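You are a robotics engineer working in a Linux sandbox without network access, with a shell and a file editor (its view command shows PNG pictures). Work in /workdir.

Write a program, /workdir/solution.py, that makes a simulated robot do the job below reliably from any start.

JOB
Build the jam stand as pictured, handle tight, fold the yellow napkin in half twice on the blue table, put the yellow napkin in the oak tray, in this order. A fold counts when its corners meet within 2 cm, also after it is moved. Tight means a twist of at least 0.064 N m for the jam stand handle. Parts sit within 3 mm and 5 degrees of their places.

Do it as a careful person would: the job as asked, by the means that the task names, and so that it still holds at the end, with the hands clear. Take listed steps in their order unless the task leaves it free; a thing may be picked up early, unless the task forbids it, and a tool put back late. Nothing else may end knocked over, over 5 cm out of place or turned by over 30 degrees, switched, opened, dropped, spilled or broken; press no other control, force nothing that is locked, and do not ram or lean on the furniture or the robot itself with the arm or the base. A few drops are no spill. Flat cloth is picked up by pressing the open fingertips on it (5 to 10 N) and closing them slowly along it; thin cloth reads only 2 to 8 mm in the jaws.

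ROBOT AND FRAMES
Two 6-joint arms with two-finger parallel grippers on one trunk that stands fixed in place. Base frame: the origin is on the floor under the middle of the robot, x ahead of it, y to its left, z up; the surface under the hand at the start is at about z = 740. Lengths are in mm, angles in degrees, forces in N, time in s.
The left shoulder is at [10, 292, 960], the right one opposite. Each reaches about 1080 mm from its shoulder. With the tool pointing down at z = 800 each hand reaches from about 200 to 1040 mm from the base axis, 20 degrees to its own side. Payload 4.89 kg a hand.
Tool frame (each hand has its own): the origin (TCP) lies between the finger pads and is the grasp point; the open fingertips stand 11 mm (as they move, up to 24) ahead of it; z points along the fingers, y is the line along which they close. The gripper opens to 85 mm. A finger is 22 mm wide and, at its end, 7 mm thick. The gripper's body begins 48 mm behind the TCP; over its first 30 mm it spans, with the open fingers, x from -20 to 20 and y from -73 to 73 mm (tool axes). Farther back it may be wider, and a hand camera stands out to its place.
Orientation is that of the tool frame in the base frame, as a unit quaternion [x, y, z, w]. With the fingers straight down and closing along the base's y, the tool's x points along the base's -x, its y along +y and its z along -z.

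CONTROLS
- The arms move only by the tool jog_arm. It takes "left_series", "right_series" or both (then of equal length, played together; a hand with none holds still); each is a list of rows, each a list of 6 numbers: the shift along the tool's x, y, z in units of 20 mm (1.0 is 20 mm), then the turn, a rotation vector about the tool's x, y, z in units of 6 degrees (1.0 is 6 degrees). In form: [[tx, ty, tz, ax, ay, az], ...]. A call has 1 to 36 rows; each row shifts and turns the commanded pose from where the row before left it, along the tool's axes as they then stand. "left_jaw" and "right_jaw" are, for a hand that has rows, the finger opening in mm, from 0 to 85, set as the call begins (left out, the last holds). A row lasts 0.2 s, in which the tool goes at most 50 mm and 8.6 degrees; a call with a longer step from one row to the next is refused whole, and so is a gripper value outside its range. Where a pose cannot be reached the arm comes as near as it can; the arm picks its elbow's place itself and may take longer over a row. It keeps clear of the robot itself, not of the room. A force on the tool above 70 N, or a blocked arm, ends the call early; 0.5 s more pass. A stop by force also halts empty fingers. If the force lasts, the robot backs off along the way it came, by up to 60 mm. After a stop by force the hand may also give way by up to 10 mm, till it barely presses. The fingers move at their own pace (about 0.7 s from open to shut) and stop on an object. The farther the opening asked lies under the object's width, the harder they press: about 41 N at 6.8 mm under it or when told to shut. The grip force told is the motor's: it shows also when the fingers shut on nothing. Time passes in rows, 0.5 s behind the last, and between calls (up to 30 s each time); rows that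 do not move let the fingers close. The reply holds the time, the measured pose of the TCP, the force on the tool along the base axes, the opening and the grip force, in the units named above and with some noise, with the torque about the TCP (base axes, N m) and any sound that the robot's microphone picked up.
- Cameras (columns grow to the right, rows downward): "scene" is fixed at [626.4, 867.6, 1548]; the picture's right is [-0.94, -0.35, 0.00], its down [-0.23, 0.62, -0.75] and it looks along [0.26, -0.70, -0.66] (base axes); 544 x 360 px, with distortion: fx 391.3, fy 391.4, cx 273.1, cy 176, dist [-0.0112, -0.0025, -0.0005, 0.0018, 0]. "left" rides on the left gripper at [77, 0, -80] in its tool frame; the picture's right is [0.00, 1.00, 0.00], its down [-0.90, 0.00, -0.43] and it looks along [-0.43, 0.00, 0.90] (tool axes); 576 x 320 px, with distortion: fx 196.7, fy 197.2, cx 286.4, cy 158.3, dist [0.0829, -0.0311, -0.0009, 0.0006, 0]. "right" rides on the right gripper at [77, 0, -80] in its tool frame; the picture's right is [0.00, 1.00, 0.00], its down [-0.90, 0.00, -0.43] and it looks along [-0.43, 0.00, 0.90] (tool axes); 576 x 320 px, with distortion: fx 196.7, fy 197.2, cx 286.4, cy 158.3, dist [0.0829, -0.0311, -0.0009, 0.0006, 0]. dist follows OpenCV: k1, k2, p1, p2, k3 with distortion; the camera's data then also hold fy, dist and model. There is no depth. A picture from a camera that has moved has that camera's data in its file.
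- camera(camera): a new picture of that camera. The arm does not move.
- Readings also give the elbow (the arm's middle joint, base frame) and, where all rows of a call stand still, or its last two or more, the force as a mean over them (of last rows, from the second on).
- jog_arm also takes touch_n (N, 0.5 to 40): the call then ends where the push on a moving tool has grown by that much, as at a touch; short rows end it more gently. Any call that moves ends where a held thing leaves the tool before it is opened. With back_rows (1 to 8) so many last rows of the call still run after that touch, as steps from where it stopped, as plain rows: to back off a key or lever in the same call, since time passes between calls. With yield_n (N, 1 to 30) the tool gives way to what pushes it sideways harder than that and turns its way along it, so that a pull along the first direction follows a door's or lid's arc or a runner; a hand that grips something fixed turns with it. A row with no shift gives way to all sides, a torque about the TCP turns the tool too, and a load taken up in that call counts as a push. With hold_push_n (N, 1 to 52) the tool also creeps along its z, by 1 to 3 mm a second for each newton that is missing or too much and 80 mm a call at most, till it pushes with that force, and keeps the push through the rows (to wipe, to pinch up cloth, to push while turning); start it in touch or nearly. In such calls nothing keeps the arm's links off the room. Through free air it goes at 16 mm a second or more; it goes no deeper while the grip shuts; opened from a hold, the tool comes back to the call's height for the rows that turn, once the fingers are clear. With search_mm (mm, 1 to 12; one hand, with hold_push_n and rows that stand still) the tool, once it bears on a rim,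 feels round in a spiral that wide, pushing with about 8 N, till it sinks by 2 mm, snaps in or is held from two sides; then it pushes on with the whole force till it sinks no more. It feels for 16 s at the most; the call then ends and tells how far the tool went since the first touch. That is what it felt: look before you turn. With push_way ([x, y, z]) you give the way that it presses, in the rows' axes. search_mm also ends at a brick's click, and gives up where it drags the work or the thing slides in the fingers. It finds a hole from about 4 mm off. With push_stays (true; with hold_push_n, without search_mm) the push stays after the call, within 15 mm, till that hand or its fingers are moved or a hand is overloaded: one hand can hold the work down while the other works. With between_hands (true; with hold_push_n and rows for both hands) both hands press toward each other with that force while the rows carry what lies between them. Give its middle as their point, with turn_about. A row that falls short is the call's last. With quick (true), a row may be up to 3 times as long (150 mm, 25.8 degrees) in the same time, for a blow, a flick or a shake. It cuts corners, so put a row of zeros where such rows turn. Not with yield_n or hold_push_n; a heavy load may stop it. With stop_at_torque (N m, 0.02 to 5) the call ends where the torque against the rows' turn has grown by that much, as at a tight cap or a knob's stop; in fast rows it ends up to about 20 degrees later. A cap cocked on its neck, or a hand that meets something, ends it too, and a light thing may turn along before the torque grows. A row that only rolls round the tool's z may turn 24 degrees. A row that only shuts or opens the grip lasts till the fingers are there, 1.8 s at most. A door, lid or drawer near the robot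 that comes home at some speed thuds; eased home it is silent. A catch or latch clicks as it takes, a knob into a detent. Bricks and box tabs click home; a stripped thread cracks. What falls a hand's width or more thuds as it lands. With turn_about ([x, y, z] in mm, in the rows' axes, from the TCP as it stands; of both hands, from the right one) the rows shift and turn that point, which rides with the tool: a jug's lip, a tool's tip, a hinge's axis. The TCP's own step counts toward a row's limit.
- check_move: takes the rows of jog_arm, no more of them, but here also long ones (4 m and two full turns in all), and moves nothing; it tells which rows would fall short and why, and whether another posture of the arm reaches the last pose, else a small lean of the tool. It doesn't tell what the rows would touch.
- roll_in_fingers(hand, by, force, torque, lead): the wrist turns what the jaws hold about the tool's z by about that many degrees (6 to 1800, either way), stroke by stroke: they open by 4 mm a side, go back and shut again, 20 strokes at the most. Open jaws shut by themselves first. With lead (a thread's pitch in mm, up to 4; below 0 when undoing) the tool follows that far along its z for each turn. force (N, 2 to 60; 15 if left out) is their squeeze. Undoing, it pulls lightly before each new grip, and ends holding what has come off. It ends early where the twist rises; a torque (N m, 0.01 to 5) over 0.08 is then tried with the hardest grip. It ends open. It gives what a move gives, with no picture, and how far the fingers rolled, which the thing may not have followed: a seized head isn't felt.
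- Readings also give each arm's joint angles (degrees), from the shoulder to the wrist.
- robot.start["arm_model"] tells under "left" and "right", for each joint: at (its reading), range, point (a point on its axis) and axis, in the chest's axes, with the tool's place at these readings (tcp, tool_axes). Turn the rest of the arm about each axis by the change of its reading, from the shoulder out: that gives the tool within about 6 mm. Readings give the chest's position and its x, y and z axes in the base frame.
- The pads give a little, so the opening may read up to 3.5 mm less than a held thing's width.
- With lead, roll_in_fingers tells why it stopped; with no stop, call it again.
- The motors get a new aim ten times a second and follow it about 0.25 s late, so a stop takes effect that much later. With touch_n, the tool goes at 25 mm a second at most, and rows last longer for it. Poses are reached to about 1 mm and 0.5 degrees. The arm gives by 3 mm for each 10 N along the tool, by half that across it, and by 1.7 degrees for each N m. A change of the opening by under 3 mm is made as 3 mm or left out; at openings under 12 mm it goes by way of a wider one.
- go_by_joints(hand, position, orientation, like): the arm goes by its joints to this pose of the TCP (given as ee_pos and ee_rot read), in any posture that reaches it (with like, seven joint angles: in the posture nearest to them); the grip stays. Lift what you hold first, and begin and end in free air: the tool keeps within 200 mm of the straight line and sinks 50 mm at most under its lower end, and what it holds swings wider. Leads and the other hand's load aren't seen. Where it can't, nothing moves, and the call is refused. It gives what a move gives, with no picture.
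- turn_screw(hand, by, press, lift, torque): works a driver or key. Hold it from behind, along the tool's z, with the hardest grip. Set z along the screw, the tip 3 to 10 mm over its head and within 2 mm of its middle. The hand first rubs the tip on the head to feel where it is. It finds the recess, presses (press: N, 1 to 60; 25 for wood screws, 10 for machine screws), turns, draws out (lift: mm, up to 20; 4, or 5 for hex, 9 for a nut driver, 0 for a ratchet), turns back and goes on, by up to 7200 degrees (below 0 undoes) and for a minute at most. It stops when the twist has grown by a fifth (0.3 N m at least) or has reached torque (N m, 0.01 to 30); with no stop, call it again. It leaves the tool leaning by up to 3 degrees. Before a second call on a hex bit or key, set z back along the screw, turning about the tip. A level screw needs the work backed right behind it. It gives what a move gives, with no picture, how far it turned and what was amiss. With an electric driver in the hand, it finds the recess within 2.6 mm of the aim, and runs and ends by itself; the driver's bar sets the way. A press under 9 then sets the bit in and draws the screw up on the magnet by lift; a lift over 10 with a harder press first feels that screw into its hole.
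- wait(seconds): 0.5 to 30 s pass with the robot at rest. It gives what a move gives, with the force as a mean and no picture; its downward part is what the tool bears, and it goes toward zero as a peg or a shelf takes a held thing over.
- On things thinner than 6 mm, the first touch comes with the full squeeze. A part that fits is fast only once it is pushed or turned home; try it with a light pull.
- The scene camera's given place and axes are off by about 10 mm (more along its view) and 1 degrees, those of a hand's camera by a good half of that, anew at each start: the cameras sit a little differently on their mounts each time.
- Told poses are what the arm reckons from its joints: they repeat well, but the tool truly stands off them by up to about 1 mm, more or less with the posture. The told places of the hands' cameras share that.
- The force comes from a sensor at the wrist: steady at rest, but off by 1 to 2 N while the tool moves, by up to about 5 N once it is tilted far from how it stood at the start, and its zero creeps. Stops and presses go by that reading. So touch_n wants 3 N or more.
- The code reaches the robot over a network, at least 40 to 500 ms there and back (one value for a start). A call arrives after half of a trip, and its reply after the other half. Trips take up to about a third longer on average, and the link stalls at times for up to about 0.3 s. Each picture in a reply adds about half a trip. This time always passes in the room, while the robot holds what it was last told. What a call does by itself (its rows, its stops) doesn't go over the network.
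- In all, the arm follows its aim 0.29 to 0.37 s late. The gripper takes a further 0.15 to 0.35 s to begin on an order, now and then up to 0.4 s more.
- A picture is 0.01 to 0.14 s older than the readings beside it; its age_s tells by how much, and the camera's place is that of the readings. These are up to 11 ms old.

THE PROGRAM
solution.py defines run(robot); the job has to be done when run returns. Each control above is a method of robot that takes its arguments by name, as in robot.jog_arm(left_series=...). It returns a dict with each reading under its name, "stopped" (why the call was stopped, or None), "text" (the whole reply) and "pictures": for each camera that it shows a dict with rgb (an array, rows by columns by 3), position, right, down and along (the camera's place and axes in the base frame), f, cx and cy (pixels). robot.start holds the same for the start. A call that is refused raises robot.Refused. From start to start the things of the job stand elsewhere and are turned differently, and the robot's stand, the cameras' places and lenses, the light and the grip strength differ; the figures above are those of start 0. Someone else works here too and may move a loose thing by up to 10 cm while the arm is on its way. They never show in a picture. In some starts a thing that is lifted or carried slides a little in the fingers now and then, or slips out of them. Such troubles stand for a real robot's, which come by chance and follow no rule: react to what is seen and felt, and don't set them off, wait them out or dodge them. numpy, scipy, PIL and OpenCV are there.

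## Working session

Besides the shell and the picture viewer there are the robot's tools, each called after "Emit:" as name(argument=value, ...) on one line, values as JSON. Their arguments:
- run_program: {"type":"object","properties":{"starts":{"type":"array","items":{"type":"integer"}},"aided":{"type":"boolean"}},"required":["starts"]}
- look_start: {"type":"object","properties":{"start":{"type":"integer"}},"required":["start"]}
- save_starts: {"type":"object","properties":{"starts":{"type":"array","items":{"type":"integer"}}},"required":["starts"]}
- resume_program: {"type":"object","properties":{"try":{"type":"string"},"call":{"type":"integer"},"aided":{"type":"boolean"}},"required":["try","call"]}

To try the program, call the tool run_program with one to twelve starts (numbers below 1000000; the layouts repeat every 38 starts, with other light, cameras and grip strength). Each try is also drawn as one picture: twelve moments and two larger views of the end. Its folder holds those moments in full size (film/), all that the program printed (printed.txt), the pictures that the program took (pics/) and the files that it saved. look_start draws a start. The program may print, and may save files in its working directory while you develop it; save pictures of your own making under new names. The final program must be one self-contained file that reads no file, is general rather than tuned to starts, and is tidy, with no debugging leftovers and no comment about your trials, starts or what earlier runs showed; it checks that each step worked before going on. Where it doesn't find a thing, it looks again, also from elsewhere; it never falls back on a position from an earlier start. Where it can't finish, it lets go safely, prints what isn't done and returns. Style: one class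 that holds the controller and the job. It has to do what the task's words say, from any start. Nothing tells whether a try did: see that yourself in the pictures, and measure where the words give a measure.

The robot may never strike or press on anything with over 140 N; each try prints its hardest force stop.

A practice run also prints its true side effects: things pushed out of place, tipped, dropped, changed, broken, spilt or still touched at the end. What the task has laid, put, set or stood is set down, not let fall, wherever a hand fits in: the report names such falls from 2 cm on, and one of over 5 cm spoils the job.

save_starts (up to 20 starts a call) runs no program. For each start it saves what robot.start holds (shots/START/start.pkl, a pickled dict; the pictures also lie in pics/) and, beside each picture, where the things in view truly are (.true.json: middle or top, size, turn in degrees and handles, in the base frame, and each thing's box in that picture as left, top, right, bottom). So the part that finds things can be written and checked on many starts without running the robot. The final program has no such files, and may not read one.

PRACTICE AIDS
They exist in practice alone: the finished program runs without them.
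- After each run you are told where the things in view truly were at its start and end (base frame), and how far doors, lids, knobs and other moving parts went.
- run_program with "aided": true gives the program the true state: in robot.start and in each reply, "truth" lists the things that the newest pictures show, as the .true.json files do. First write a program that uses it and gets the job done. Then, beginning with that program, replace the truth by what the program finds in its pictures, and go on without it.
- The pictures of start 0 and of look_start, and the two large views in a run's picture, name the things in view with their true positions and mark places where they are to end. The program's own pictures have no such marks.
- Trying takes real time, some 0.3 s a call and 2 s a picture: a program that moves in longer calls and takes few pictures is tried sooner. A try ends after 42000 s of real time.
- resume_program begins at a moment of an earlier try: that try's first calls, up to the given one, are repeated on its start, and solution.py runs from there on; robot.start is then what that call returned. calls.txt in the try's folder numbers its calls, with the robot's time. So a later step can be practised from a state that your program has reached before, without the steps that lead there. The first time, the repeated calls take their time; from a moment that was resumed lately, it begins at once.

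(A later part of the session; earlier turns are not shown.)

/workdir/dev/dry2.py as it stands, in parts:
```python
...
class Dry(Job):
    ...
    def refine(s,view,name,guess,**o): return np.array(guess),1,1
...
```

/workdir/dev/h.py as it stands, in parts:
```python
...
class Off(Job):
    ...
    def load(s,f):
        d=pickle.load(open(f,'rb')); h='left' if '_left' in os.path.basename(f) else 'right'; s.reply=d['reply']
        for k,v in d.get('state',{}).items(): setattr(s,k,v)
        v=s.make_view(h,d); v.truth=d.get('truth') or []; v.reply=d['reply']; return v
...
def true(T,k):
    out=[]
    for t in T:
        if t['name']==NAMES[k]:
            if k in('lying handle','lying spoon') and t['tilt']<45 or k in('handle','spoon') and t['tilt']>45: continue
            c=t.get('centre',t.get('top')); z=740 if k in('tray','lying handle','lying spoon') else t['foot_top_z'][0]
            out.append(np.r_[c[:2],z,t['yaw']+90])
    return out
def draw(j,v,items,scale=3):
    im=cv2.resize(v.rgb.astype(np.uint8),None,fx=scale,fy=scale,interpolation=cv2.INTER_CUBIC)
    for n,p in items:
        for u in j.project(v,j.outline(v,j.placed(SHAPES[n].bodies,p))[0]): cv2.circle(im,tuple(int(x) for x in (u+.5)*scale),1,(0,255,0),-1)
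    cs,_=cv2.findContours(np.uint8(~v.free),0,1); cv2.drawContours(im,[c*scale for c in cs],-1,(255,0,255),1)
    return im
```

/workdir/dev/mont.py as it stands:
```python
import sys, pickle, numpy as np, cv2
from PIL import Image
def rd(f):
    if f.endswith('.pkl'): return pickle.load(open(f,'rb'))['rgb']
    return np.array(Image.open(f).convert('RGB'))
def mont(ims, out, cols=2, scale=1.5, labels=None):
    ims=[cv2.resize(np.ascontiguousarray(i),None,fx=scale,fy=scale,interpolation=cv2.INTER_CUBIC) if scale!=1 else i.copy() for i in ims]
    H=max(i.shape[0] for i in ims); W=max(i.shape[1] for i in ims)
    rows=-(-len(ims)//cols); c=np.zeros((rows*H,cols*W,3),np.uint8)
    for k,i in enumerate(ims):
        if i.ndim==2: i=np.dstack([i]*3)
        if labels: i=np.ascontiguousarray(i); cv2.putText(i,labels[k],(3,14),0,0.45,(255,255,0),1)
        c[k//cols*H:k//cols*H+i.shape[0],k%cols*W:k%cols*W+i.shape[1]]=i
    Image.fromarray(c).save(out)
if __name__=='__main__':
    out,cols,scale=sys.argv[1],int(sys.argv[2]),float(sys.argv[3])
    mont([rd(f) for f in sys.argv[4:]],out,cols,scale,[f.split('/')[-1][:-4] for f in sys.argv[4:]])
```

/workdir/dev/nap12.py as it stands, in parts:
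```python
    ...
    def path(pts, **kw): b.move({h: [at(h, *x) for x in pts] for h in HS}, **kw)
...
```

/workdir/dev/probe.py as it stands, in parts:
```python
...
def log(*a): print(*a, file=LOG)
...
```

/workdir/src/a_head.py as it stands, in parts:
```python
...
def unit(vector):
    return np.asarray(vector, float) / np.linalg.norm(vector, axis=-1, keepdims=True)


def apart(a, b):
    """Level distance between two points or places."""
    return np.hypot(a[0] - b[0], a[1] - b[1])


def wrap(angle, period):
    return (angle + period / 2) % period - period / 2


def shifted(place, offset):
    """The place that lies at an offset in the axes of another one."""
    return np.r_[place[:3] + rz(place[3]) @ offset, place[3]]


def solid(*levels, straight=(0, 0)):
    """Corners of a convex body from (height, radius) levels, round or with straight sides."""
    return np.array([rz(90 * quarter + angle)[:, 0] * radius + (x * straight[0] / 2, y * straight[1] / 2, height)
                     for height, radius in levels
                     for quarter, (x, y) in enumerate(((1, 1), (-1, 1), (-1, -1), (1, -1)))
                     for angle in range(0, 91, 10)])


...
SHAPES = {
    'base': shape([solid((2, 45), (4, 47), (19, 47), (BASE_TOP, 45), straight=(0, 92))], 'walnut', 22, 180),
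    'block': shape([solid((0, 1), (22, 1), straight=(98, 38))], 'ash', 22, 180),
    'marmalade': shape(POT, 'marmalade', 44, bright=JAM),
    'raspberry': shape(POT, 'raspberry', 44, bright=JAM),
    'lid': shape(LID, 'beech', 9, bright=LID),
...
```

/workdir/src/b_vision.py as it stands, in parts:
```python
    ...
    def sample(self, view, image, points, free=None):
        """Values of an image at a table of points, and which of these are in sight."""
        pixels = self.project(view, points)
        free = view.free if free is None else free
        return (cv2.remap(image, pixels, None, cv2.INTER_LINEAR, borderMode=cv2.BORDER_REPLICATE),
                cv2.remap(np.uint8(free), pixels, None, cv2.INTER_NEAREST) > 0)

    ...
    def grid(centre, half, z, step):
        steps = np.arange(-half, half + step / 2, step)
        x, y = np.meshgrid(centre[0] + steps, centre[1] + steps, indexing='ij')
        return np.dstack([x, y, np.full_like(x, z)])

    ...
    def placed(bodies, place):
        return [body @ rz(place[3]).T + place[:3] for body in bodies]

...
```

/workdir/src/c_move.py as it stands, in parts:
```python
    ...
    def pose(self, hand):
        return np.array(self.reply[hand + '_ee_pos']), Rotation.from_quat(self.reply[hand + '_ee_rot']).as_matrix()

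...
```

```bash
cd /workdir; for s in 38 39 40 41 43 44 45 47 48 52; do echo "== $s"; awk '/LOOK/{c=$1" "$4} /FIT/{sub(/z \[740.0, 771.0\] tilt 0/,""); s=$0; sub(/ *FIT /,"",s); gsub(/ +/," ",s); sub(/\[[^]]*\] moved/,"mv",s); n=c; gsub(/confirm<|<fit_round|_standing/,"",n); printf "\n%s %s", n, s} /TOUCH /{printf " T%s",$2}' runs/019_start$s/log.txt | grep -E "bring|tighten" | cut -c1-190; done
```

```text
== 38
31 bring<stand_handle base mv [-0.8 -1.2 0. 0.4] sight 0.19 match 1.00 off [0.1 2. ] yaw -0.2  T-0.2 T4.9 T6.0 T6.1 T6.0 T4.6 T4.9 T0.1
51 tighten_handle base mv [ 1. -0.5 0. -0.2] sight 0.87 match 1.00 off [0.2 0.6] yaw -0.5 
67 bring base mv [-0.4 -3.8 0. -1.6] sight 0.42 match 0.76 off [-1.6 -2.4] yaw -1.8  T9.0 T9.2 T8.8 T8.8 T8.8 T8.8 T8.5 T8.8 T8.9 T7.6 T8.6 T8.6 T9.0 T8.8 T8.8 T8.7 T8.7 T0.3
118 bring base mv [ 0.3 -3.6 0. -1. ] sight 0.43 match 0.80 off [-1. -2.4] yaw -1.1  T9.3 T9.3 T8.3 T9.1 T9.3 T9.2 T8.9 T9.1 T9.0 T7.8 T7.5 T9.0 T9.2 T8.7 T9.1 T9.0 T9.0 T0.2
== 39
40 bring<stand_handle base mv [-1. -0.5 0. -0. ] sight 0.24 match 0.84 off [-2.1 0.2] yaw -0.1  T0.2 T0.2
48 tighten_handle base mv [ 1.9 0.3 0. -0. ] sight 0.87 match 1.00 off [-0.3 0.5] yaw -0.1 
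64 bring base mv [-0.1 -3.8 0. 0.4] sight 0.44 match 0.90 off [-1.1 -3.6] yaw 0.1  T8.6 T9.3 T9.2 T8.9 T9.0 T8.9 T8.9 T8.8 T8.9 T8.1 T8.8 T8.8 T9.1 T9.0 T8.7 T8.8 T9.0 T0.0
115 bring base mv [ 0.6 -3.5 0. 1. ] sight 0.44 match 0.90 off [-0.5 -3.1] yaw 0.8  T9.0 T8.8 T8.6 T8.7 T9.2 T8.7 T8.9 T9.0 T8.7 T7.5 T8.8 T8.8 T9.3 T9.1 T8.7 T8.6 T8.9 T-0.1
170 bring base mv [-0.7 -5.7 0. -0.2] sight 0.44 match 0.78 off [-1.5 -3.4] yaw -0.3  T9.1 T9.2 T8.7 T8.9 T9.0 T9.1 T8.8 T9.0 T8.6 T8.6 T8.3 T9.3 T9.3 T9.3 T9.0 T9.0 T8.7 T0.5
225 bring base mv [-0.5 -5.6 0. 0.1] sight 0.43 match 0.84 off [-1.2 -3.6] yaw 0.2  T9.2 T9.3 T9.1 T9.1 T9.1 T9.3 T9.0 T9.5 T9.0 T8.8 T9.1 T8.9 T9.3 T9.1 T9.2 T9.1 T9.1 T0.1
== 40
47 bring<stand_handle base mv [0.2 0.4 0. 0.5] sight 0.22 match 0.89 off [-1.5 0.8] yaw 0.5  T-0.7 T0.2
55 tighten_handle base mv [2. 0.4 0. 0.2] sight 0.88 match 0.97 off [0.5 0.2] yaw -0.3 
71 bring base mv [ 1.1 -1.6 0. -0.2] sight 0.43 match 0.89 off [-0.1 -0.9] yaw -0.6  T8.7 T8.8 T7.1 T7.9 T8.5 T8.7 T8.8 T8.6 T8.0 T7.5 T0.1
104 bring base mv [-0.1 4.2 0. 0.6] sight 0.43 match 0.85 off [-0.3 3.3] yaw 0.1  T9.6 T9.5 T9.7 T9.4 T9.4 T9.3 T9.1 T9.4 T9.4 T9.5 T9.4 T9.5 T9.5 T9.5 T7.7 T8.0 T9.1 T0.8
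159 bring base mv [ 0.4 0.3 0. -0.2] sight 0.43 match 0.93 off [-0.4 2.1] yaw -0.4  T13.1 T13.3 T13.1 T13.0 T12.7 T12.5 T11.5 T12.9 T12.9 T12.8 T13.0 T12.6 T12.9 T12.6 T4.0
214 bring base mv [ 0.8 -3.2 0. 0.6] sight 0.44 match 1.00 off [ 0.1 -1.5] yaw 0.0  T5.6 T5.0 T-0.8
231 bring base mv [-1.1 3.4 0. -0.1] sight 0.46 match 0.95 off [-1. 1.9] yaw -0.1  T5.3 T5.2 T4.8 T4.7 T4.5 T3.4 T2.8 T4.3 T3.9 T4.2 T4.1 T4.4 T5.2 T3.3 T1.9
272 bring<fit_spoon base mv [ 0.3 -1.6 0. -0.3] sight 0.42 match 1.00 off [-0.6 0.3] yaw -0.4  T0.1
285 bring<fit_spoon base mv [ 2.2 0.1 0. -0.2] sight 0.48 match 1.00 off [1.6 0.4] yaw -0.6  T14.9 T16.2 T16.1 T14.8 T0.3
== 41
23 bring<stand_handle base mv [-0.9 -0.4 -0. 0.1] sight 0.28 match 0.81 off [-3.4 -0.7] yaw -0.5  T-0.6 T6.1 T0.3
33 tighten_handle base mv [ 2.1 -0.5 0. 0.1] sight 0.88 match 0.97 off [-0.3 -0.2] yaw -0.4 
49 bring base mv [ 2.1 -1.5 -0. 1. ] sight 0.43 match 0.98 off [-0.2 -1.1] yaw 0.2  T8.3 T8.5 T7.5 T0.0
68 bring base mv [ 0.4 3.2 0. -1.9] sight 0.42 match 0.86 off [1.2 2.1] yaw -1.7  T9.8 T10.7 T10.7 T10.4 T10.3 T9.8 T10.1 T10.4 T10.4 T10.5 T10.8 T10.5 T10.4 T9.8 T8.7 T8.8 T10.4 T1.6
138 bring base mv [-0.7 -1. 0. 1.1] sight 0.43 match 0.94 off [-1.1 1.6] yaw 1.5  T8.4 T9.2 T8.9 T8.6 T8.7 T6.3 T7.6 T8.9 T8.6 T8.7 T8.8 T8.8 T9.0 T7.7 T7.0 T7.1 T8.6 T-0.2
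193 bring base mv [ 0.1 -0.7 0. 0.5] sight 0.43 match 0.97 off [-0.3 1.8] yaw 0.7  T8.9 T9.2 T8.8 T9.2 T8.1 T6.5 T8.0 T9.1 T9.1 T9.3 T9.2 T8.9 T9.0 T7.5 T0.5
234 bring base mv [-0.6 -3.1 0. -1.1] sight 0.43 match 1.00 off [-0.9 -2.4] yaw -0.4  T0.1
247 bring base mv [ 0.6 3.3 -0. -0.3] sight 0.45 match 1.00 off [-0.3 1. ] yaw -0.7  T0.0
260 bring<fit_spoon base mv [-0.5 -1.7 0. 0.7] sight 0.43 match 1.00 off [-0.8 -0.7] yaw -0.0  T0.1
273 bring<fit_spoon base mv [ 1.9 -0.1 0. 0. ] sight 0.48 match 1.00 off [ 1.1 -0.8] yaw -0.0  T13.9 T15.9 T15.7 T0.0
== 43
29 bring<stand_handle base mv [-0.9 -1.7 0. 0.2] sight 0.27 match 0.93 off [-2.4 0.3] yaw 0.0  T-1.4 T6.2 T0.0
39 tighten_handle base mv [ 1.8 0.5 0. -0.4] sight 0.88 match 0.99 off [ 0.4 -0.2] yaw -0.4 
55 bring base mv [ 0.4 -3.2 0. -0.9] sight 0.44 match 0.82 off [-0.9 -3.4] yaw -1.3  T8.7 T8.9 T8.9 T8.8 T8.9 T9.1 T8.8 T8.8 T8.8 T8.1 T7.8 T8.9 T9.0 T8.9 T8.6 T8.9 T8.8 T-0.1
110 bring base mv [ 1. -5.5 0. 0.8] sight 0.42 match 0.88 off [ 0.4 -3.8] yaw 0.6  T8.8 T8.9 T8.7 T9.1 T8.5 T8.9 T9.0 T8.7 T8.7 T8.3 T8.6 T8.6 T8.8 T8.8 T8.9 T8.7 T8.4 T-0.1
165 bring base mv [ 1.7 -5. 0. 1.6] sight 0.43 match 0.81 off [ 0.9 -3.4] yaw 1.4  T9.2 T9.3 T9.0 T9.2 T9.1 T9.3 T9.0 T8.8 T9.2 T7.6 T8.3 T9.1 T9.1 T9.0 T9.3 T8.9 T8.9 T0.4
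220 bring base mv [ 0.4 -5.5 0. 0.1] sight 0.43 match 0.87 off [-0.2 -3.8] yaw -0.1  T9.2 T9.0 T9.0 T9.2 T9.1 T9.1 T9.2 T9.1 T8.6 T9.2 T9.1 T9.2 T9.1 T9.0 T9.0 T9.0 T8.8 T0.5
== 44
23 bring<stand_handle base mv [1.8 0. 0. 0.3] sight 0.24 match 1.00 off [-0.8 0.3] yaw -0.1  T-2.2 T4.4 T6.1 T6.0 T6.1 T0.5
39 tighten_handle base mv [0.6 1.1 0. 0.1] sight 0.88 match 1.00 off [0.8 0.4] yaw -0.0 
55 bring base mv [ 0.9 -3.6 0. -1.4] sight 0.45 match 0.74 off [-1.1 -3.4] yaw -1.6  T9.3 T9.1 T9.0 T12.4 T12.3 T12.5 T12.5 T12.8 T12.6 T11.4 T10.8 T12.4 T12.4 T12.5 T12.6 T12.6 T12.7 T3.5
106 bring base mv [-0.2 -3.5 0. -2.8] sight 0.45 match 0.64 off [-2.1 -3.1] yaw -3.0  T8.9 T9.1 T9.1 T8.2 T8.9 T9.0 T8.8 T9.1 T9.0 T8.9 T0.1
139 bring base mv [1.7 6. 0. 3.5] sight 0.42 match 0.62 off [-0.3 2.9] yaw 0.5  T12.4 T12.5 T12.4 T12.5 T12.5 T12.2 T12.4 T12.4 T12.4 T12.4 T12.3 T12.6 T12.6 T12.4 T11.1 T11.2 T12.2 T3.6
194 bring base mv [-0.3 -0.1 0. -0. ] sight 0.47 match 0.76 off [-0. 2.3] yaw -0.0  T8.9 T9.1 T9.1 T9.0 T8.9 T8.2 T8.1 T9.0 T9.1 T8.9 T9.1 T9.1 T8.9 T8.8 T3.6
235 bring base mv [-0.1 -5.1 0. -0.5] sight 0.44 match 0.98 off [-0.2 -2.8] yaw -0.6  T0.1
248 bring base mv [-0.4 4.8 0. 1. ] sight 0.44 match 0.99 off [-0.6 2.1] yaw 0.5  T5.1 T5.3 T5.1 T5.1 T4.8 T2.7 T3.2 T4.7 T5.1 T4.8 T4.7 T4.7 T5.4 T5.2 T3.7 T2.3
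291 bring<fit_spoon base mv [ 0.8 -1.8 0. -0.4] sight 0.43 match 1.00 off [0.2 0.3] yaw 0.1  T-0.0
304 bring<fit_spoon base mv [ 1.5 -0.3 0. 0.4] sight 0.48 match 0.92 off [1.6 0. ] yaw 0.5  T13.9 T0.1
== 45
38 bring<stand_handle base mv [-0.1 -0.4 -0. 0.3] sight 0.20 match 0.90 off [-2. 1.] yaw -0.0  T-8.0 T0.2
46 tighten_handle base mv [ 1.1 0.6 0. -0. ] sight 0.88 match 1.00 off [-0.9 1.6] yaw -0.0 
62 bring base mv [ 1.2 -1.9 0. 0.4] sight 0.42 match 0.87 off [-1.5 -0.7] yaw -0.0  T8.9 T9.2 T8.8 T9.0 T8.9 T9.0 T9.0 T8.8 T7.9 T7.2 T7.6 T9.1 T8.9 T8.7 T8.9 T8.9 T8.8 T0.0
113 bring base mv [ 0.4 -2.2 0. -0.8] sight 0.42 match 0.87 off [-2.3 -1.1] yaw -0.8  T9.0 T9.4 T8.8 T9.1 T9.1 T9.0 T9.0 T8.8 T8.1 T-0.2
144 bring base mv [1.4 4.9 0. 0.5] sight 0.42 match 0.85 off [-0.9 3.8] yaw -0.4  T8.5 T8.9 T8.6 T8.7 T8.7 T8.3 T8.6 T8.5 T8.5 T8.5 T8.3 T8.5 T8.5 T8.7 T7.4 T7.5 T8.6 T-0.3
199 bring base mv [ 1.7 -0. 0. -1.1] sight 0.43 match 0.92 off [0.2 3.3] yaw -1.4  T9.0 T9.0 T8.9 T9.1 T8.8 T8.6 T7.4 T8.9 T9.0 T9.0 T8.7 T8.9 T8.8 T9.1 T7.1 T-0.0
242 bring base mv [-1. -3.1 0. 1.6] sight 0.43 match 1.00 off [-0.8 0.2] yaw 0.3  T5.0 T4.5 T3.5 T4.8 T4.7 T4.7 T4.6 T3.0 T2.9 T2.6
273 bring base mv [ 0.2 3.2 0. -1. ] sight 0.43 match 1.00 off [-0.6 3.4] yaw -0.8  T4.6 T4.8 T4.9 T5.5 T5.1 T4.8 T4.1 T4.8 T5.0 T5.0 T5.3 T5.9 T5.8 T5.7 T3.1 T2.6
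316 bring<fit_spoon base mv [-0.2 -1.8 0. 0.5] sight 0.41 match 1.00 off [-0.8 1.5] yaw -0.2  T0.0
329 bring<fit_spoon base mv [ 1.6 -0.6 0. 0.3] sight 0.48 match 0.93 off [0.8 0.9] yaw 0.1  T0.3
== 47
23 bring<stand_handle base mv [ 0.8 0.2 0. -0.3] sight 0.21 match 1.00 off [0.4 0.5] yaw -0.4  T-0.9 T-0.1
31 tighten_handle base mv [ 0.9 0.8 0. -0.3] sight 0.88 match 1.00 off [2.2 1.3] yaw 0.3 
47 bring base mv [ 0.2 -2.9 0. -0.5] sight 0.43 match 0.88 off [ 0.3 -2.1] yaw -0.3  T9.0 T8.9 T7.8 T8.4 T8.9 T8.8 T8.7 T8.9 T9.0 T7.3 T0.1
92 bring base mv [-0.5 0.9 0. 0.7] sight 0.45 match 0.84 off [0.5 2.9] yaw 0.9  T8.5 T8.4 T8.7 T8.6 T8.7 T7.4 T8.5 T8.6 T8.6 T8.6 T8.8 T8.7 T8.3 T7.1 T-0.4
133 bring base mv [-0.5 -4.9 0. -1.7] sight 0.43 match 1.00 off [ 0. -2.] yaw -0.9  T-0.2
146 bring base mv [0.7 4.8 0. 1.5] sight 0.46 match 1.00 off [0.7 2.8] yaw 0.6  T5.5 T5.2 T5.3 T5.3 T4.7 T-0.6
169 bring<fit_spoon base mv [ 0.5 -2.2 0. -0.3] sight 0.43 match 1.00 off [1.2 0.6] yaw 0.3  T0.2
182 bring<fit_spoon base mv [ 3.2 -2. 0. -0.3] sight 0.46 match 0.73 off [ 4.4 -1.4] yaw 0.0  T16.2 T16.0 T16.0 T14.8 T15.2 T16.3 T16.0 T15.9 T16.0 T14.8 T0.2
== 48
25 bring<stand_handle base mv [1.1 0.2 0. 0.1] sight 0.17 match 1.00 off [-1. 1.2] yaw -0.5  T-1.3 T3.9 T3.8 T3.9 T3.0 T0.4
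41 tighten_handle base mv [-0.4 1.2 0. 1.7] sight 0.88 match 1.00 off [-0.4 0.4] yaw 0.2 
57 bring base mv [ 3.6 -2.2 0. 2.4] sight 0.41 match 0.90 off [ 1. -1.3] yaw 2.6  T9.1 T8.9 T8.6 T8.9 T9.2 T9.2 T9.1 T9.1 T7.9 T-0.1
88 bring base mv [-4.1 3.6 0. -0.1] sight 0.39 match 0.88 off [-3.1 2.3] yaw 2.5  T8.9 T9.0 T9.1 T9.1 T8.9 T8.7 T8.3 T8.6 T8.6 T8.6 T8.9 T8.8 T8.7 T8.8 T8.3 T6.4 T8.4 T0.1
143 bring base mv [-0. 0. 0. -0.] sight 0.42 match 0.90 off [-0. 2.4] yaw -0.1  T9.2 T9.2 T9.0 T8.9 T8.9 T8.8 T8.8 T8.9 T8.9 T8.7 T8.9 T9.0 T8.7 T9.0 T8.1 T7.2 T8.6 T-0.1
198 bring base mv [ 0.7 0.5 0. -0.4] sight 0.42 match 0.90 off [0.4 2.6] yaw -0.5  T9.3 T9.2 T9.3 T9.1 T9.0 T9.0 T7.8 T9.1 T9.1 T9.0 T8.9 T9.3 T9.1 T9.1 T7.6 T0.3
241 bring base mv [-0.7 -3.7 0. 0.3] sight 0.42 match 1.00 off [-0.3 -1.1] yaw -0.2  T-0.3
254 bring base mv [ 1.4 4.5 0. -1.4] sight 0.47 match 0.89 off [1. 3.5] yaw -1.6  T5.5 T4.9 T4.9 T5.1 T5.1 T5.0 T4.2 T5.2 T4.8 T4.9 T5.3 T4.9 T5.3 T5.0 T4.2 T2.0
297 bring<fit_spoon base mv [-1.1 -2.7 0. 1.5] sight 0.41 match 1.00 off [-0. 0.8] yaw -0.1  T-0.1
310 bring<fit_spoon base mv [ 1.8 -0.4 0. 0.6] sight 0.47 match 0.77 off [1.8 0.4] yaw 0.5  T0.1
== 52
44 bring<stand_handle base mv [-0.1 -1.2 0. -0.5] sight 0.17 match 1.00 off [-0.5 -0.3] yaw -0.8  T-0.0 T-0.4
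52 tighten_handle base mv [-0.3 0.4 0. 0.5] sight 0.89 match 1.00 off [0.3 0.2] yaw -0.3 
68 bring base mv [ 2.3 -3. 0. -0.1] sight 0.43 match 0.87 off [-0.1 -2.7] yaw -0.5  T9.2 T8.7 T8.3 T8.7 T9.0 T8.8 T8.9 T9.0 T8.9 T7.4 T6.9 T8.7 T8.9 T8.8 T8.6 T8.7 T8.9 T0.2
119 bring base mv [ 2.3 -2.8 0. 0.1] sight 0.43 match 0.88 off [-0.1 -3.1] yaw -0.2  T9.0 T8.9 T8.2 T8.9 T8.8 T8.9 T8.7 T8.7 T8.7 T7.1 T7.2 T8.8 T8.7 T8.9 T8.4 T8.5 T8.6 T-0.1
170 bring base mv [ 2.1 -2.6 0. -0. ] sight 0.43 match 0.84 off [-0.3 -2.1] yaw -0.3  T8.5 T8.8 T8.4 T8.1 T8.6 T8.7 T8.5 T8.8 T8.3 T7.4 T6.8 T9.0 T8.8 T8.6 T8.6 T8.6 T8.6 T0.2
221 bring base mv [ 1.8 -3.3 0. -0.6] sight 0.42 match 0.93 off [ 0.4 -2.9] yaw -0.6  T9.0 T8.8 T8.1 T8.6 T8.9 T8.9 T8.9 T8.9 T8.7 T6.9 T7.1 T8.7 T9.1 T8.7 T8.6 T8.6 T9.0 T-0.3
```

```bash
cd /workdir; cat > /tmp/t8.py <<'EOF'
exec(open('/workdir/dev/h.py').read())
from mont import mont
ims=[]
for s,c in ((43,55),(44,248),(44,304),(43,29)):
    j=Off(); v=j.load(glob.glob(f'/workdir/runs/019_start{s}/p{c:03d}_*')[0]); b=true(v.truth,'base')[0]
    ims.append(draw(j,v,[('base',b)],2))
mont(ims,'/workdir/view/a.png',2,0.85)
EOF
python /tmp/t8.py
```

```text
(no output)
```

View /workdir/view/a.png

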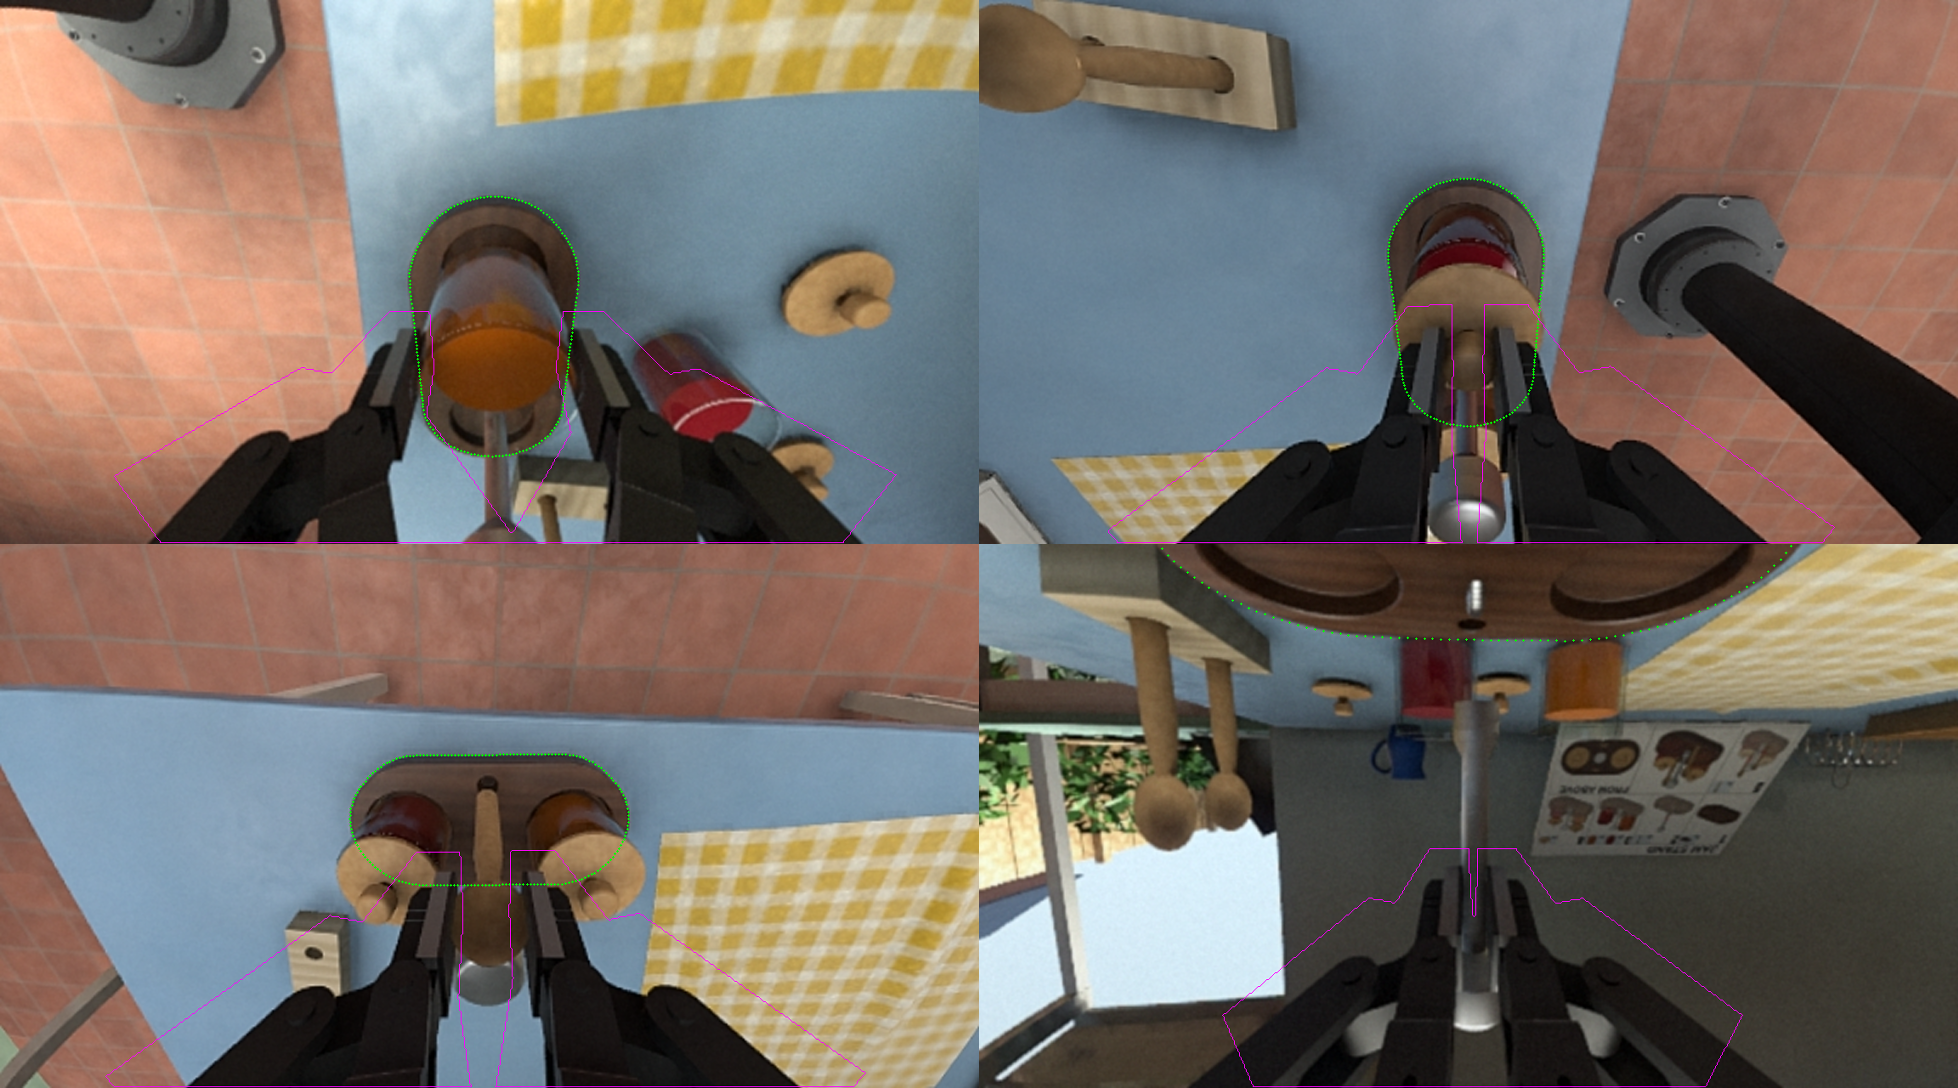

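```bash
cd /workdir; cat > /tmp/t9.py <<'EOF'
exec(open('/workdir/dev/h.py').read())
from mont import mont
ims=[]
for s,c in ((43,55),(44,248),(44,304),(43,39),(48,57),(48,41)):
    j=Off(); v=j.load(glob.glob(f'/workdir/runs/019_start{s}/p{c:03d}_*')[0]); b=true(v.truth,'base')[0]
    pts=j.grid(b,110,762,0.5)
    row=[]
    for img in (v.rgb*1.6, 128+v.tint*127, 128+v.glow*400):
        im=j.sample(v,np.float32(img),pts)[0].clip(0,255).astype(np.uint8)[60:-60,:]
        if im.ndim==2: im=np.dstack([im]*3)
        im=np.ascontiguousarray(im)
        for q in list(j.placed([solid((22,47),straight=(0,92))],b)[0])+[shifted(b,(29*np.cos(a),sd*53+29*np.sin(a),0)) for sd in(1,-1) for a in np.arange(0,6.28,.3)]:
            cv2.circle(im,(int((q[1]-b[1]+110)*2),int((q[0]-b[0]+110)*2)-60),1,(0,255,0),-1)
        row.append(im)
    ims+=row
mont(ims,'/workdir/view/a.png',6,0.75)
EOF
python /tmp/t9.py
```

```text
(no output)
```

View /workdir/view/a.png

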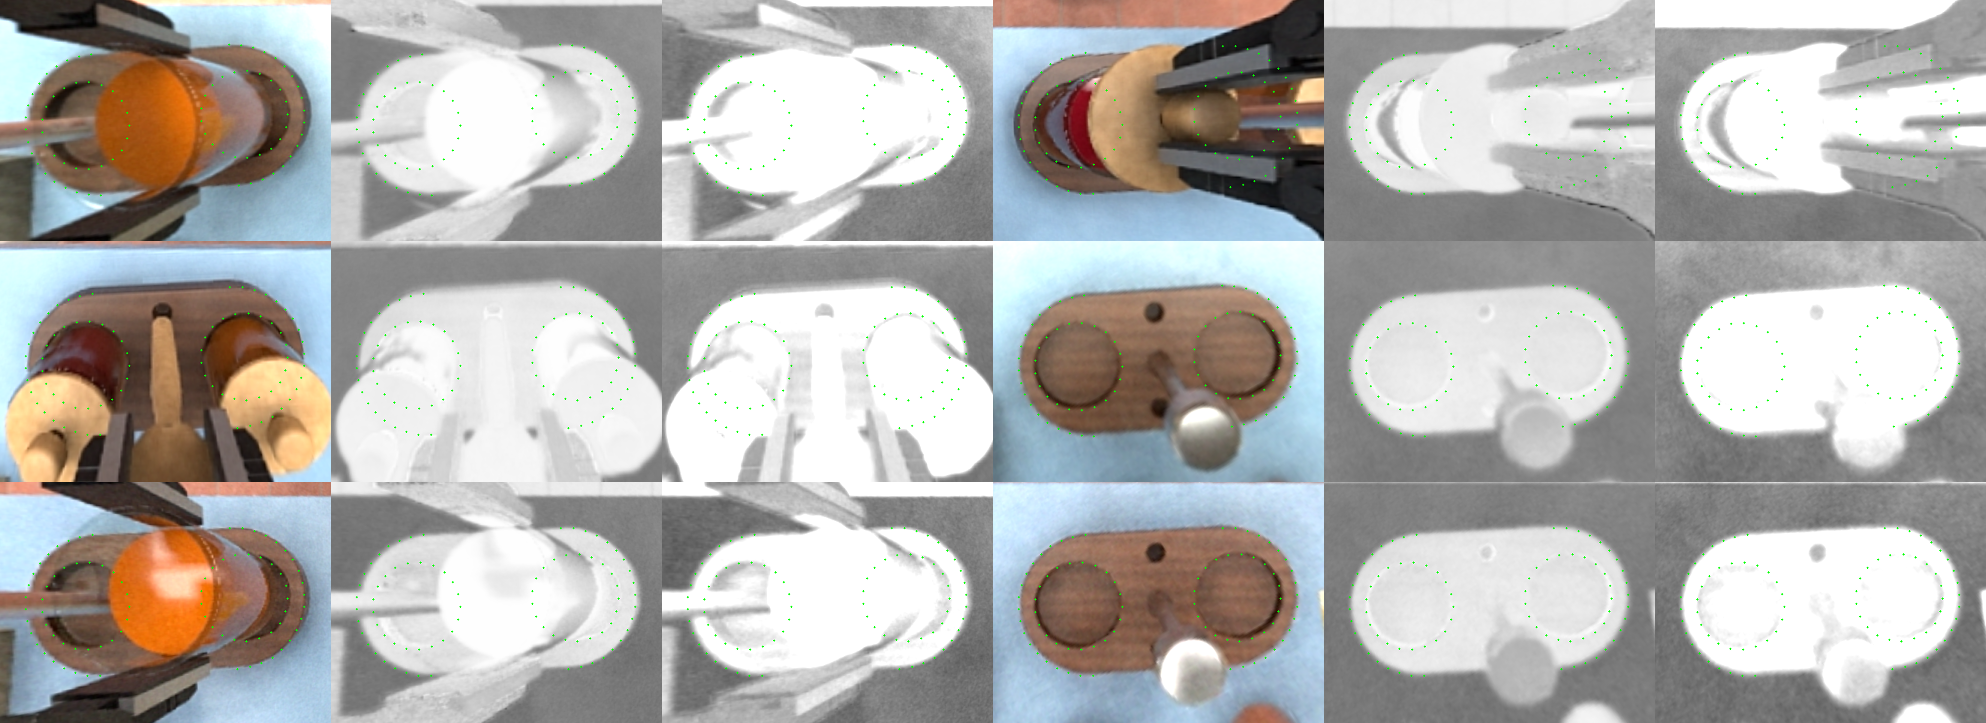

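```bash
cd /workdir; cat > /tmp/t10.py <<'EOF'
exec(open('/workdir/dev/h.py').read())
import collections
files=sorted(glob.glob('/workdir/runs/019_start*/p*_right_confirm-bring*.pkl')+glob.glob('/workdir/runs/019_start*/p*_right_confirm-tighten*.pkl')+glob.glob('/workdir/runs/019_start*/p*_right_survey*.pkl')+glob.glob('/workdir/runs/019_start*/p*_right_inspect*.pkl'))
res=collections.defaultdict(list); B=SHAPES['base']; full=B.bodies
variants={'tint':(None,None),'blue':(0,None),'blue.5':(.5,None),'logb':(-1,None),'top':(1,[solid((22,46),straight=(0,92))])}
for f in files:
    j=Off(); v=j.load(f); T=true(v.truth,'base')
    if not T: continue
    b=T[0]; b[3]=wrap(b[3],180); kind=os.path.basename(f)[11:-4].replace('confirm-','')
    if 'survey' in kind: kind='survey'
    if j.held: kind+=j.held.name
    if 'inspect' in kind: kind='inspect'
    tint=v.tint; bl=j.blue['right']
    for name,(al,top) in variants.items():
        B.bodies=top or full
        r=(v.rgb[...,0]+8)*np.float32(np.exp(-bl[0])); bb=v.rgb[...,2]+8
        v.tint=tint if al is None else (-np.log(bb) if al<0 else (al*r-bb)/np.float32(np.exp(bl[2])))
        p,s,m=j.refine(v,'base',b+[1.5,-1.5,0,.7])
        if s<.15: continue
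        e=p-b; u=unit((v.eye-b[:3])[:2])
        res[kind,name].append((e[:2]@u,np.cross(np.r_[u,0],np.r_[e[:2],0])[2],e[3],m))
for k in sorted(res):
    a=np.array(res[k]); print('%-34s %-7s n=%3d'%(k[0],k[1],len(a)),'mean',a.mean(0),'sd',a.std(0)[:3],'max %.1f'%np.hypot(a[:,0],a[:,1]).max(),'minmatch %.2f'%a[:,3].min())
EOF
time python /tmp/t10.py
```

```text
bring-fit_roundlid                 blue    n= 12 mean [-0.28 -0.24  0.18  0.99] sd [0.7  0.65 0.64] max 2.0 minmatch 0.92
bring-fit_roundlid                 blue.5  n= 12 mean [-0.48 -0.24  0.17  0.98] sd [0.81 0.61 0.55] max 2.6 minmatch 0.87
bring-fit_roundlid                 logb    n= 12 mean [-0.44 -0.1  -0.01  0.98] sd [0.71 0.58 0.64] max 2.1 minmatch 0.91
bring-fit_roundlid                 tint    n= 12 mean [-2.08  0.47 -0.74  0.98] sd [1.05 0.68 0.73] max 3.9 minmatch 0.86
bring-fit_roundlid                 top     n= 12 mean [ 1.4  -0.67  0.7   0.99] sd [0.79 0.8  0.63] max 2.8 minmatch 0.92
bring-fit_roundmarmalade           blue    n= 22 mean [-0.14  0.19  0.39  0.97] sd [0.54 0.73 0.63] max 1.8 minmatch 0.91
bring-fit_roundmarmalade           blue.5  n= 22 mean [-0.19  0.05  0.57  0.9 ] sd [0.57 0.69 0.63] max 1.7 minmatch 0.85
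bring-fit_roundmarmalade           logb    n= 22 mean [-0.21  0.18  0.44  0.95] sd [0.53 0.74 0.55] max 1.7 minmatch 0.86
bring-fit_roundmarmalade           tint    n= 22 mean [-2.63  0.33  0.19  0.85] sd [0.97 0.71 1.06] max 3.9 minmatch 0.63
bring-fit_roundmarmalade           top     n= 22 mean [ 1.32 -0.37  1.02  0.99] sd [0.61 0.84 0.72] max 2.8 minmatch 0.93
bring-fit_roundraspberry           blue    n= 13 mean [-0.42 -0.59  0.41  0.97] sd [0.59 1.02 0.71] max 3.0 minmatch 0.91
bring-fit_roundraspberry           blue.5  n= 13 mean [-0.57 -0.47  0.26  0.92] sd [0.67 0.93 0.68] max 2.7 minmatch 0.84
bring-fit_roundraspberry           logb    n= 13 mean [-0.52 -0.64  0.42  0.93] sd [0.63 0.92 0.62] max 2.8 minmatch 0.84
bring-fit_roundraspberry           tint    n= 13 mean [-2.5  -0.52  0.33  0.86] sd [0.63 1.29 1.54] max 4.3 minmatch 0.66
bring-fit_roundraspberry           top     n= 13 mean [ 1.05 -0.79  0.83  0.99] sd [0.63 0.94 0.79] max 3.4 minmatch 0.97
bring-fit_spoonspoon               blue    n= 12 mean [ 0.11 -0.36 -0.09  1.  ] sd [0.69 0.69 0.21] max 1.8 minmatch 0.99
bring-fit_spoonspoon               blue.5  n= 12 mean [ 0.06 -0.35 -0.07  1.  ] sd [0.71 0.7  0.24] max 1.8 minmatch 0.99
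bring-fit_spoonspoon               logb    n= 12 mean [ 0.07 -0.34 -0.08  1.  ] sd [0.71 0.69 0.23] max 1.8 minmatch 0.99
bring-fit_spoonspoon               tint    n= 12 mean [-0.84 -0.56 -0.    0.94] sd [1.42 0.95 0.3 ] max 5.2 minmatch 0.75
bring-fit_spoonspoon               top     n= 12 mean [ 1.17 -0.5  -0.2   1.  ] sd [0.84 0.59 0.19] max 2.7 minmatch 0.98
bring-stand_handlehandle           blue    n= 10 mean [ 1.07 -0.8   0.12  0.98] sd [1.05 0.77 0.39] max 3.0 minmatch 0.81
bring-stand_handlehandle           blue.5  n= 10 mean [ 1.11 -0.72  0.    0.95] sd [1.05 0.72 0.38] max 3.1 minmatch 0.85
bring-stand_handlehandle           logb    n=  9 mean [ 5.96  2.71 -1.05  0.59] sd [6.36 6.58 5.83] max 21.3 minmatch 0.38
bring-stand_handlehandle           tint    n= 10 mean [ 1.25 -0.63 -0.22  0.93] sd [1.1  0.7  0.35] max 3.4 minmatch 0.81
bring-stand_handlehandle           top     n= 10 mean [ 2.09 -0.59 -0.47  0.9 ] sd [1.11 0.61 0.56] max 4.4 minmatch 0.67
inspect                            blue    n= 36 mean [-0.27 -0.18 -0.06  1.  ] sd [0.78 0.78 0.22] max 2.3 minmatch 0.96
inspect                            blue.5  n= 36 mean [-0.45 -0.16 -0.06  1.  ] sd [0.81 0.77 0.22] max 2.5 minmatch 0.97
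inspect                            logb    n= 36 mean [-0.3  -0.18 -0.05  1.  ] sd [0.79 0.77 0.24] max 2.3 minmatch 0.94
inspect                            tint    n= 36 mean [-1.09 -0.39 -0.12  0.97] sd [0.97 1.01 0.24] max 3.5 minmatch 0.76
inspect                            top     n= 36 mean [ 1.24 -0.2  -0.21  0.98] sd [0.81 0.79 0.26] max 3.0 minmatch 0.91
survey                             blue    n=109 mean [-0.32  0.24  0.02  1.  ] sd [0.84 0.67 0.25] max 2.3 minmatch 0.91
survey                             blue.5  n=109 mean [-0.8   0.19  0.05  1.  ] sd [0.86 0.71 0.24] max 2.8 minmatch 0.97
survey                             logb    n=109 mean [-0.38  0.22  0.02  1.  ] sd [0.85 0.67 0.25] max 2.4 minmatch 0.94
survey                             tint    n=109 mean [-1.91  0.01 -0.16  1.  ] sd [0.9  0.78 0.27] max 3.7 minmatch 0.84
survey                             top     n=109 mean [ 0.59 -0.1  -0.03  1.  ] sd [0.84 0.86 0.29] max 4.0 minmatch 0.88
tighten_handle                     blue    n= 10 mean [-0.2  -0.47 -0.06  1.  ] sd [0.8  0.56 0.24] max 2.3 minmatch 1.00
tighten_handle                     blue.5  n= 10 mean [-0.31 -0.41 -0.08  1.  ] sd [0.8  0.55 0.24] max 2.4 minmatch 0.98
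tighten_handle                     logb    n= 10 mean [-0.1  -0.47 -0.06  1.  ] sd [0.8  0.54 0.24] max 2.2 minmatch 1.00
tighten_handle                     tint    n= 10 mean [-0.41 -0.29 -0.13  0.99] sd [0.8  0.58 0.26] max 2.6 minmatch 0.97
tighten_handle                     top     n= 10 mean [ 0.75 -0.52 -0.19  0.99] sd [0.79 0.55 0.27] max 2.3 minmatch 0.96
real	0m16.981s
user	0m16.913s
sys	0m0.220s
```

```bash
cd /workdir; cat > /tmp/t11.py <<'EOF'
exec(open('/workdir/dev/h.py').read())
import collections
files=sorted(glob.glob('/workdir/runs/019_start*/p*_right_confirm-take*.pkl')+glob.glob('/workdir/runs/019_start*/p*_right_survey*.pkl'))
res=collections.defaultdict(list)
for f in files:
    j=Off(); v=j.load(f); kind='survey' if 'survey' in f else 'close'
    tint,glow=v.tint,v.glow; bl=j.blue['right']
    r=(v.rgb[...,0]+8)*np.float32(np.exp(-bl[0])); bb=v.rgb[...,2]+8
    for nm in ('marmalade','raspberry','lid','block','lying handle'):
      for b in true(v.truth,nm):
        if b[2]>741 or (kind=='close' and apart(b,j.pose('right')[0])>60): continue
        K=SHAPES[nm]; br=K.bright
        for name,img,bodies in (('tint',tint,None),('glow',glow,br),('blue',-bb/np.float32(np.exp(bl[2])),br if nm!='lid' else None)):
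            v.tint=v.glow=img; K.bright=bodies
            p,s,m=j.refine(v,nm,b+[1.5,-1.5,0,.7])
            if s<.4: continue
            e=p-b; u=unit((v.eye-b[:3])[:2]); u=unit(j.pose('right')[1][:2,0]) if kind=='close' else u
            res[nm,kind,name].append((e[:2]@u,np.cross(np.r_[u,0],np.r_[e[:2],0])[2],wrap(e[3],180)*(K.period>0),m))
        K.bright=br
for k in sorted(res):
    a=np.array(res[k]); print('%-14s %-7s %-5s n=%3d'%(*k,len(a)),'mean',a.mean(0),'sd',a.std(0)[:3],'max %.1f'%np.hypot(a[:,0],a[:,1]).max(),'minmatch %.2f'%a[:,3].min())
EOF
time python /tmp/t11.py
```

```text
block          close   blue  n= 12 mean [ 0.01 -0.78 -0.11  0.77] sd [0.97 1.44 0.44] max 3.3 minmatch 0.52
block          close   glow  n= 12 mean [-1.43 -0.28 -0.04  0.95] sd [2.44 0.44 0.45] max 6.0 minmatch 0.85
block          close   tint  n= 12 mean [-0.24 -0.35 -0.02  0.96] sd [0.86 0.49 0.43] max 1.9 minmatch 0.90
block          survey  blue  n=121 mean [ 0.31 -0.04 -0.01  0.84] sd [1.15 1.64 0.74] max 9.5 minmatch 0.46
block          survey  glow  n=121 mean [-1.98  0.31  0.22  0.86] sd [1.99 1.38 0.62] max 7.1 minmatch 0.54
block          survey  tint  n=121 mean [-0.11 -0.03  0.09  0.99] sd [0.69 0.74 0.43] max 2.3 minmatch 0.89
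lid            close   blue  n= 13 mean [ 1.13 -0.31  0.    0.85] sd [0.82 0.57 0.  ] max 3.4 minmatch 0.73
lid            close   glow  n= 13 mean [ 0.44 -0.25  0.    1.  ] sd [0.75 0.52 0.  ] max 2.5 minmatch 1.00
lid            close   tint  n= 13 mean [ 0.62 -0.27  0.    1.  ] sd [0.74 0.53 0.  ] max 2.6 minmatch 1.00
lid            survey  blue  n=215 mean [ 2.23 -0.29  0.    0.84] sd [0.96 1.   0.  ] max 4.7 minmatch 0.46
lid            survey  glow  n=214 mean [ 0.18 -0.35  0.    0.99] sd [0.67 0.68 0.  ] max 2.8 minmatch 0.89
lid            survey  tint  n=215 mean [ 0.54 -0.35  0.    0.99] sd [0.66 0.68 0.  ] max 2.7 minmatch 0.86
lying handle   close   blue  n= 17 mean [ 0.5  -2.15 -1.05  0.37] sd [2.07 4.38 4.33] max 7.9 minmatch 0.22
lying handle   close   glow  n= 17 mean [ 0.11  0.48 -4.47  0.37] sd [2.72 0.91 4.31] max 7.8 minmatch 0.05
lying handle   close   tint  n= 17 mean [-0.11  0.52 -5.24  0.71] sd [1.9  0.85 3.93] max 6.9 minmatch 0.53
lying handle   survey  blue  n= 25 mean [-2.81  1.39 -1.89  0.59] sd [4.22 2.51 6.39] max 9.4 minmatch 0.38
lying handle   survey  glow  n= 23 mean [-1.27 -2.14 -2.73  0.76] sd [1.86 2.   3.43] max 9.6 minmatch 0.64
lying handle   survey  tint  n= 24 mean [-1.54 -2.34 -4.3   0.78] sd [2.26 2.05 4.19] max 10.4 minmatch 0.55
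marmalade      close   blue  n= 23 mean [0.3  0.26 0.   0.71] sd [0.67 0.52 0.  ] max 1.8 minmatch 0.64
marmalade      close   glow  n= 23 mean [0.41 0.15 0.   0.84] sd [0.64 0.55 0.  ] max 1.6 minmatch 0.78
marmalade      close   tint  n= 23 mean [-2.39  0.13  0.    0.36] sd [2.47 0.58 0.  ] max 6.6 minmatch 0.24
marmalade      survey  blue  n= 67 mean [-0.68 -0.53  0.    0.72] sd [2.17 1.33 0.  ] max 13.5 minmatch 0.00
marmalade      survey  glow  n= 67 mean [-0.94 -0.48  0.    0.89] sd [2.23 1.31 0.  ] max 13.8 minmatch 0.16
marmalade      survey  tint  n= 67 mean [2.06 1.05 0.   0.43] sd [6.19 1.97 0.  ] max 9.9 minmatch 0.23
raspberry      close   blue  n= 15 mean [-0.13 -0.36  0.    0.77] sd [0.61 0.57 0.  ] max 1.6 minmatch 0.59
raspberry      close   glow  n= 15 mean [-0.26 -0.22  0.    0.87] sd [0.89 0.73 0.  ] max 3.1 minmatch 0.33
raspberry      close   tint  n= 15 mean [-5.16  0.39  0.    0.2 ] sd [3.2  0.65 0.  ] max 8.7 minmatch 0.15
raspberry      survey  blue  n=101 mean [-1.79 -0.02  0.    0.58] sd [2.38 1.97 0.  ] max 8.5 minmatch 0.28
raspberry      survey  glow  n=101 mean [-0.41 -0.22  0.    0.96] sd [0.88 0.59 0.  ] max 2.6 minmatch 0.70
raspberry      survey  tint  n=100 mean [0.86 0.03 0.   0.58] sd [4.66 1.56 0.  ] max 10.5 minmatch 0.19
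real	0m19.090s
user	0m19.044s
sys	0m0.204s
```

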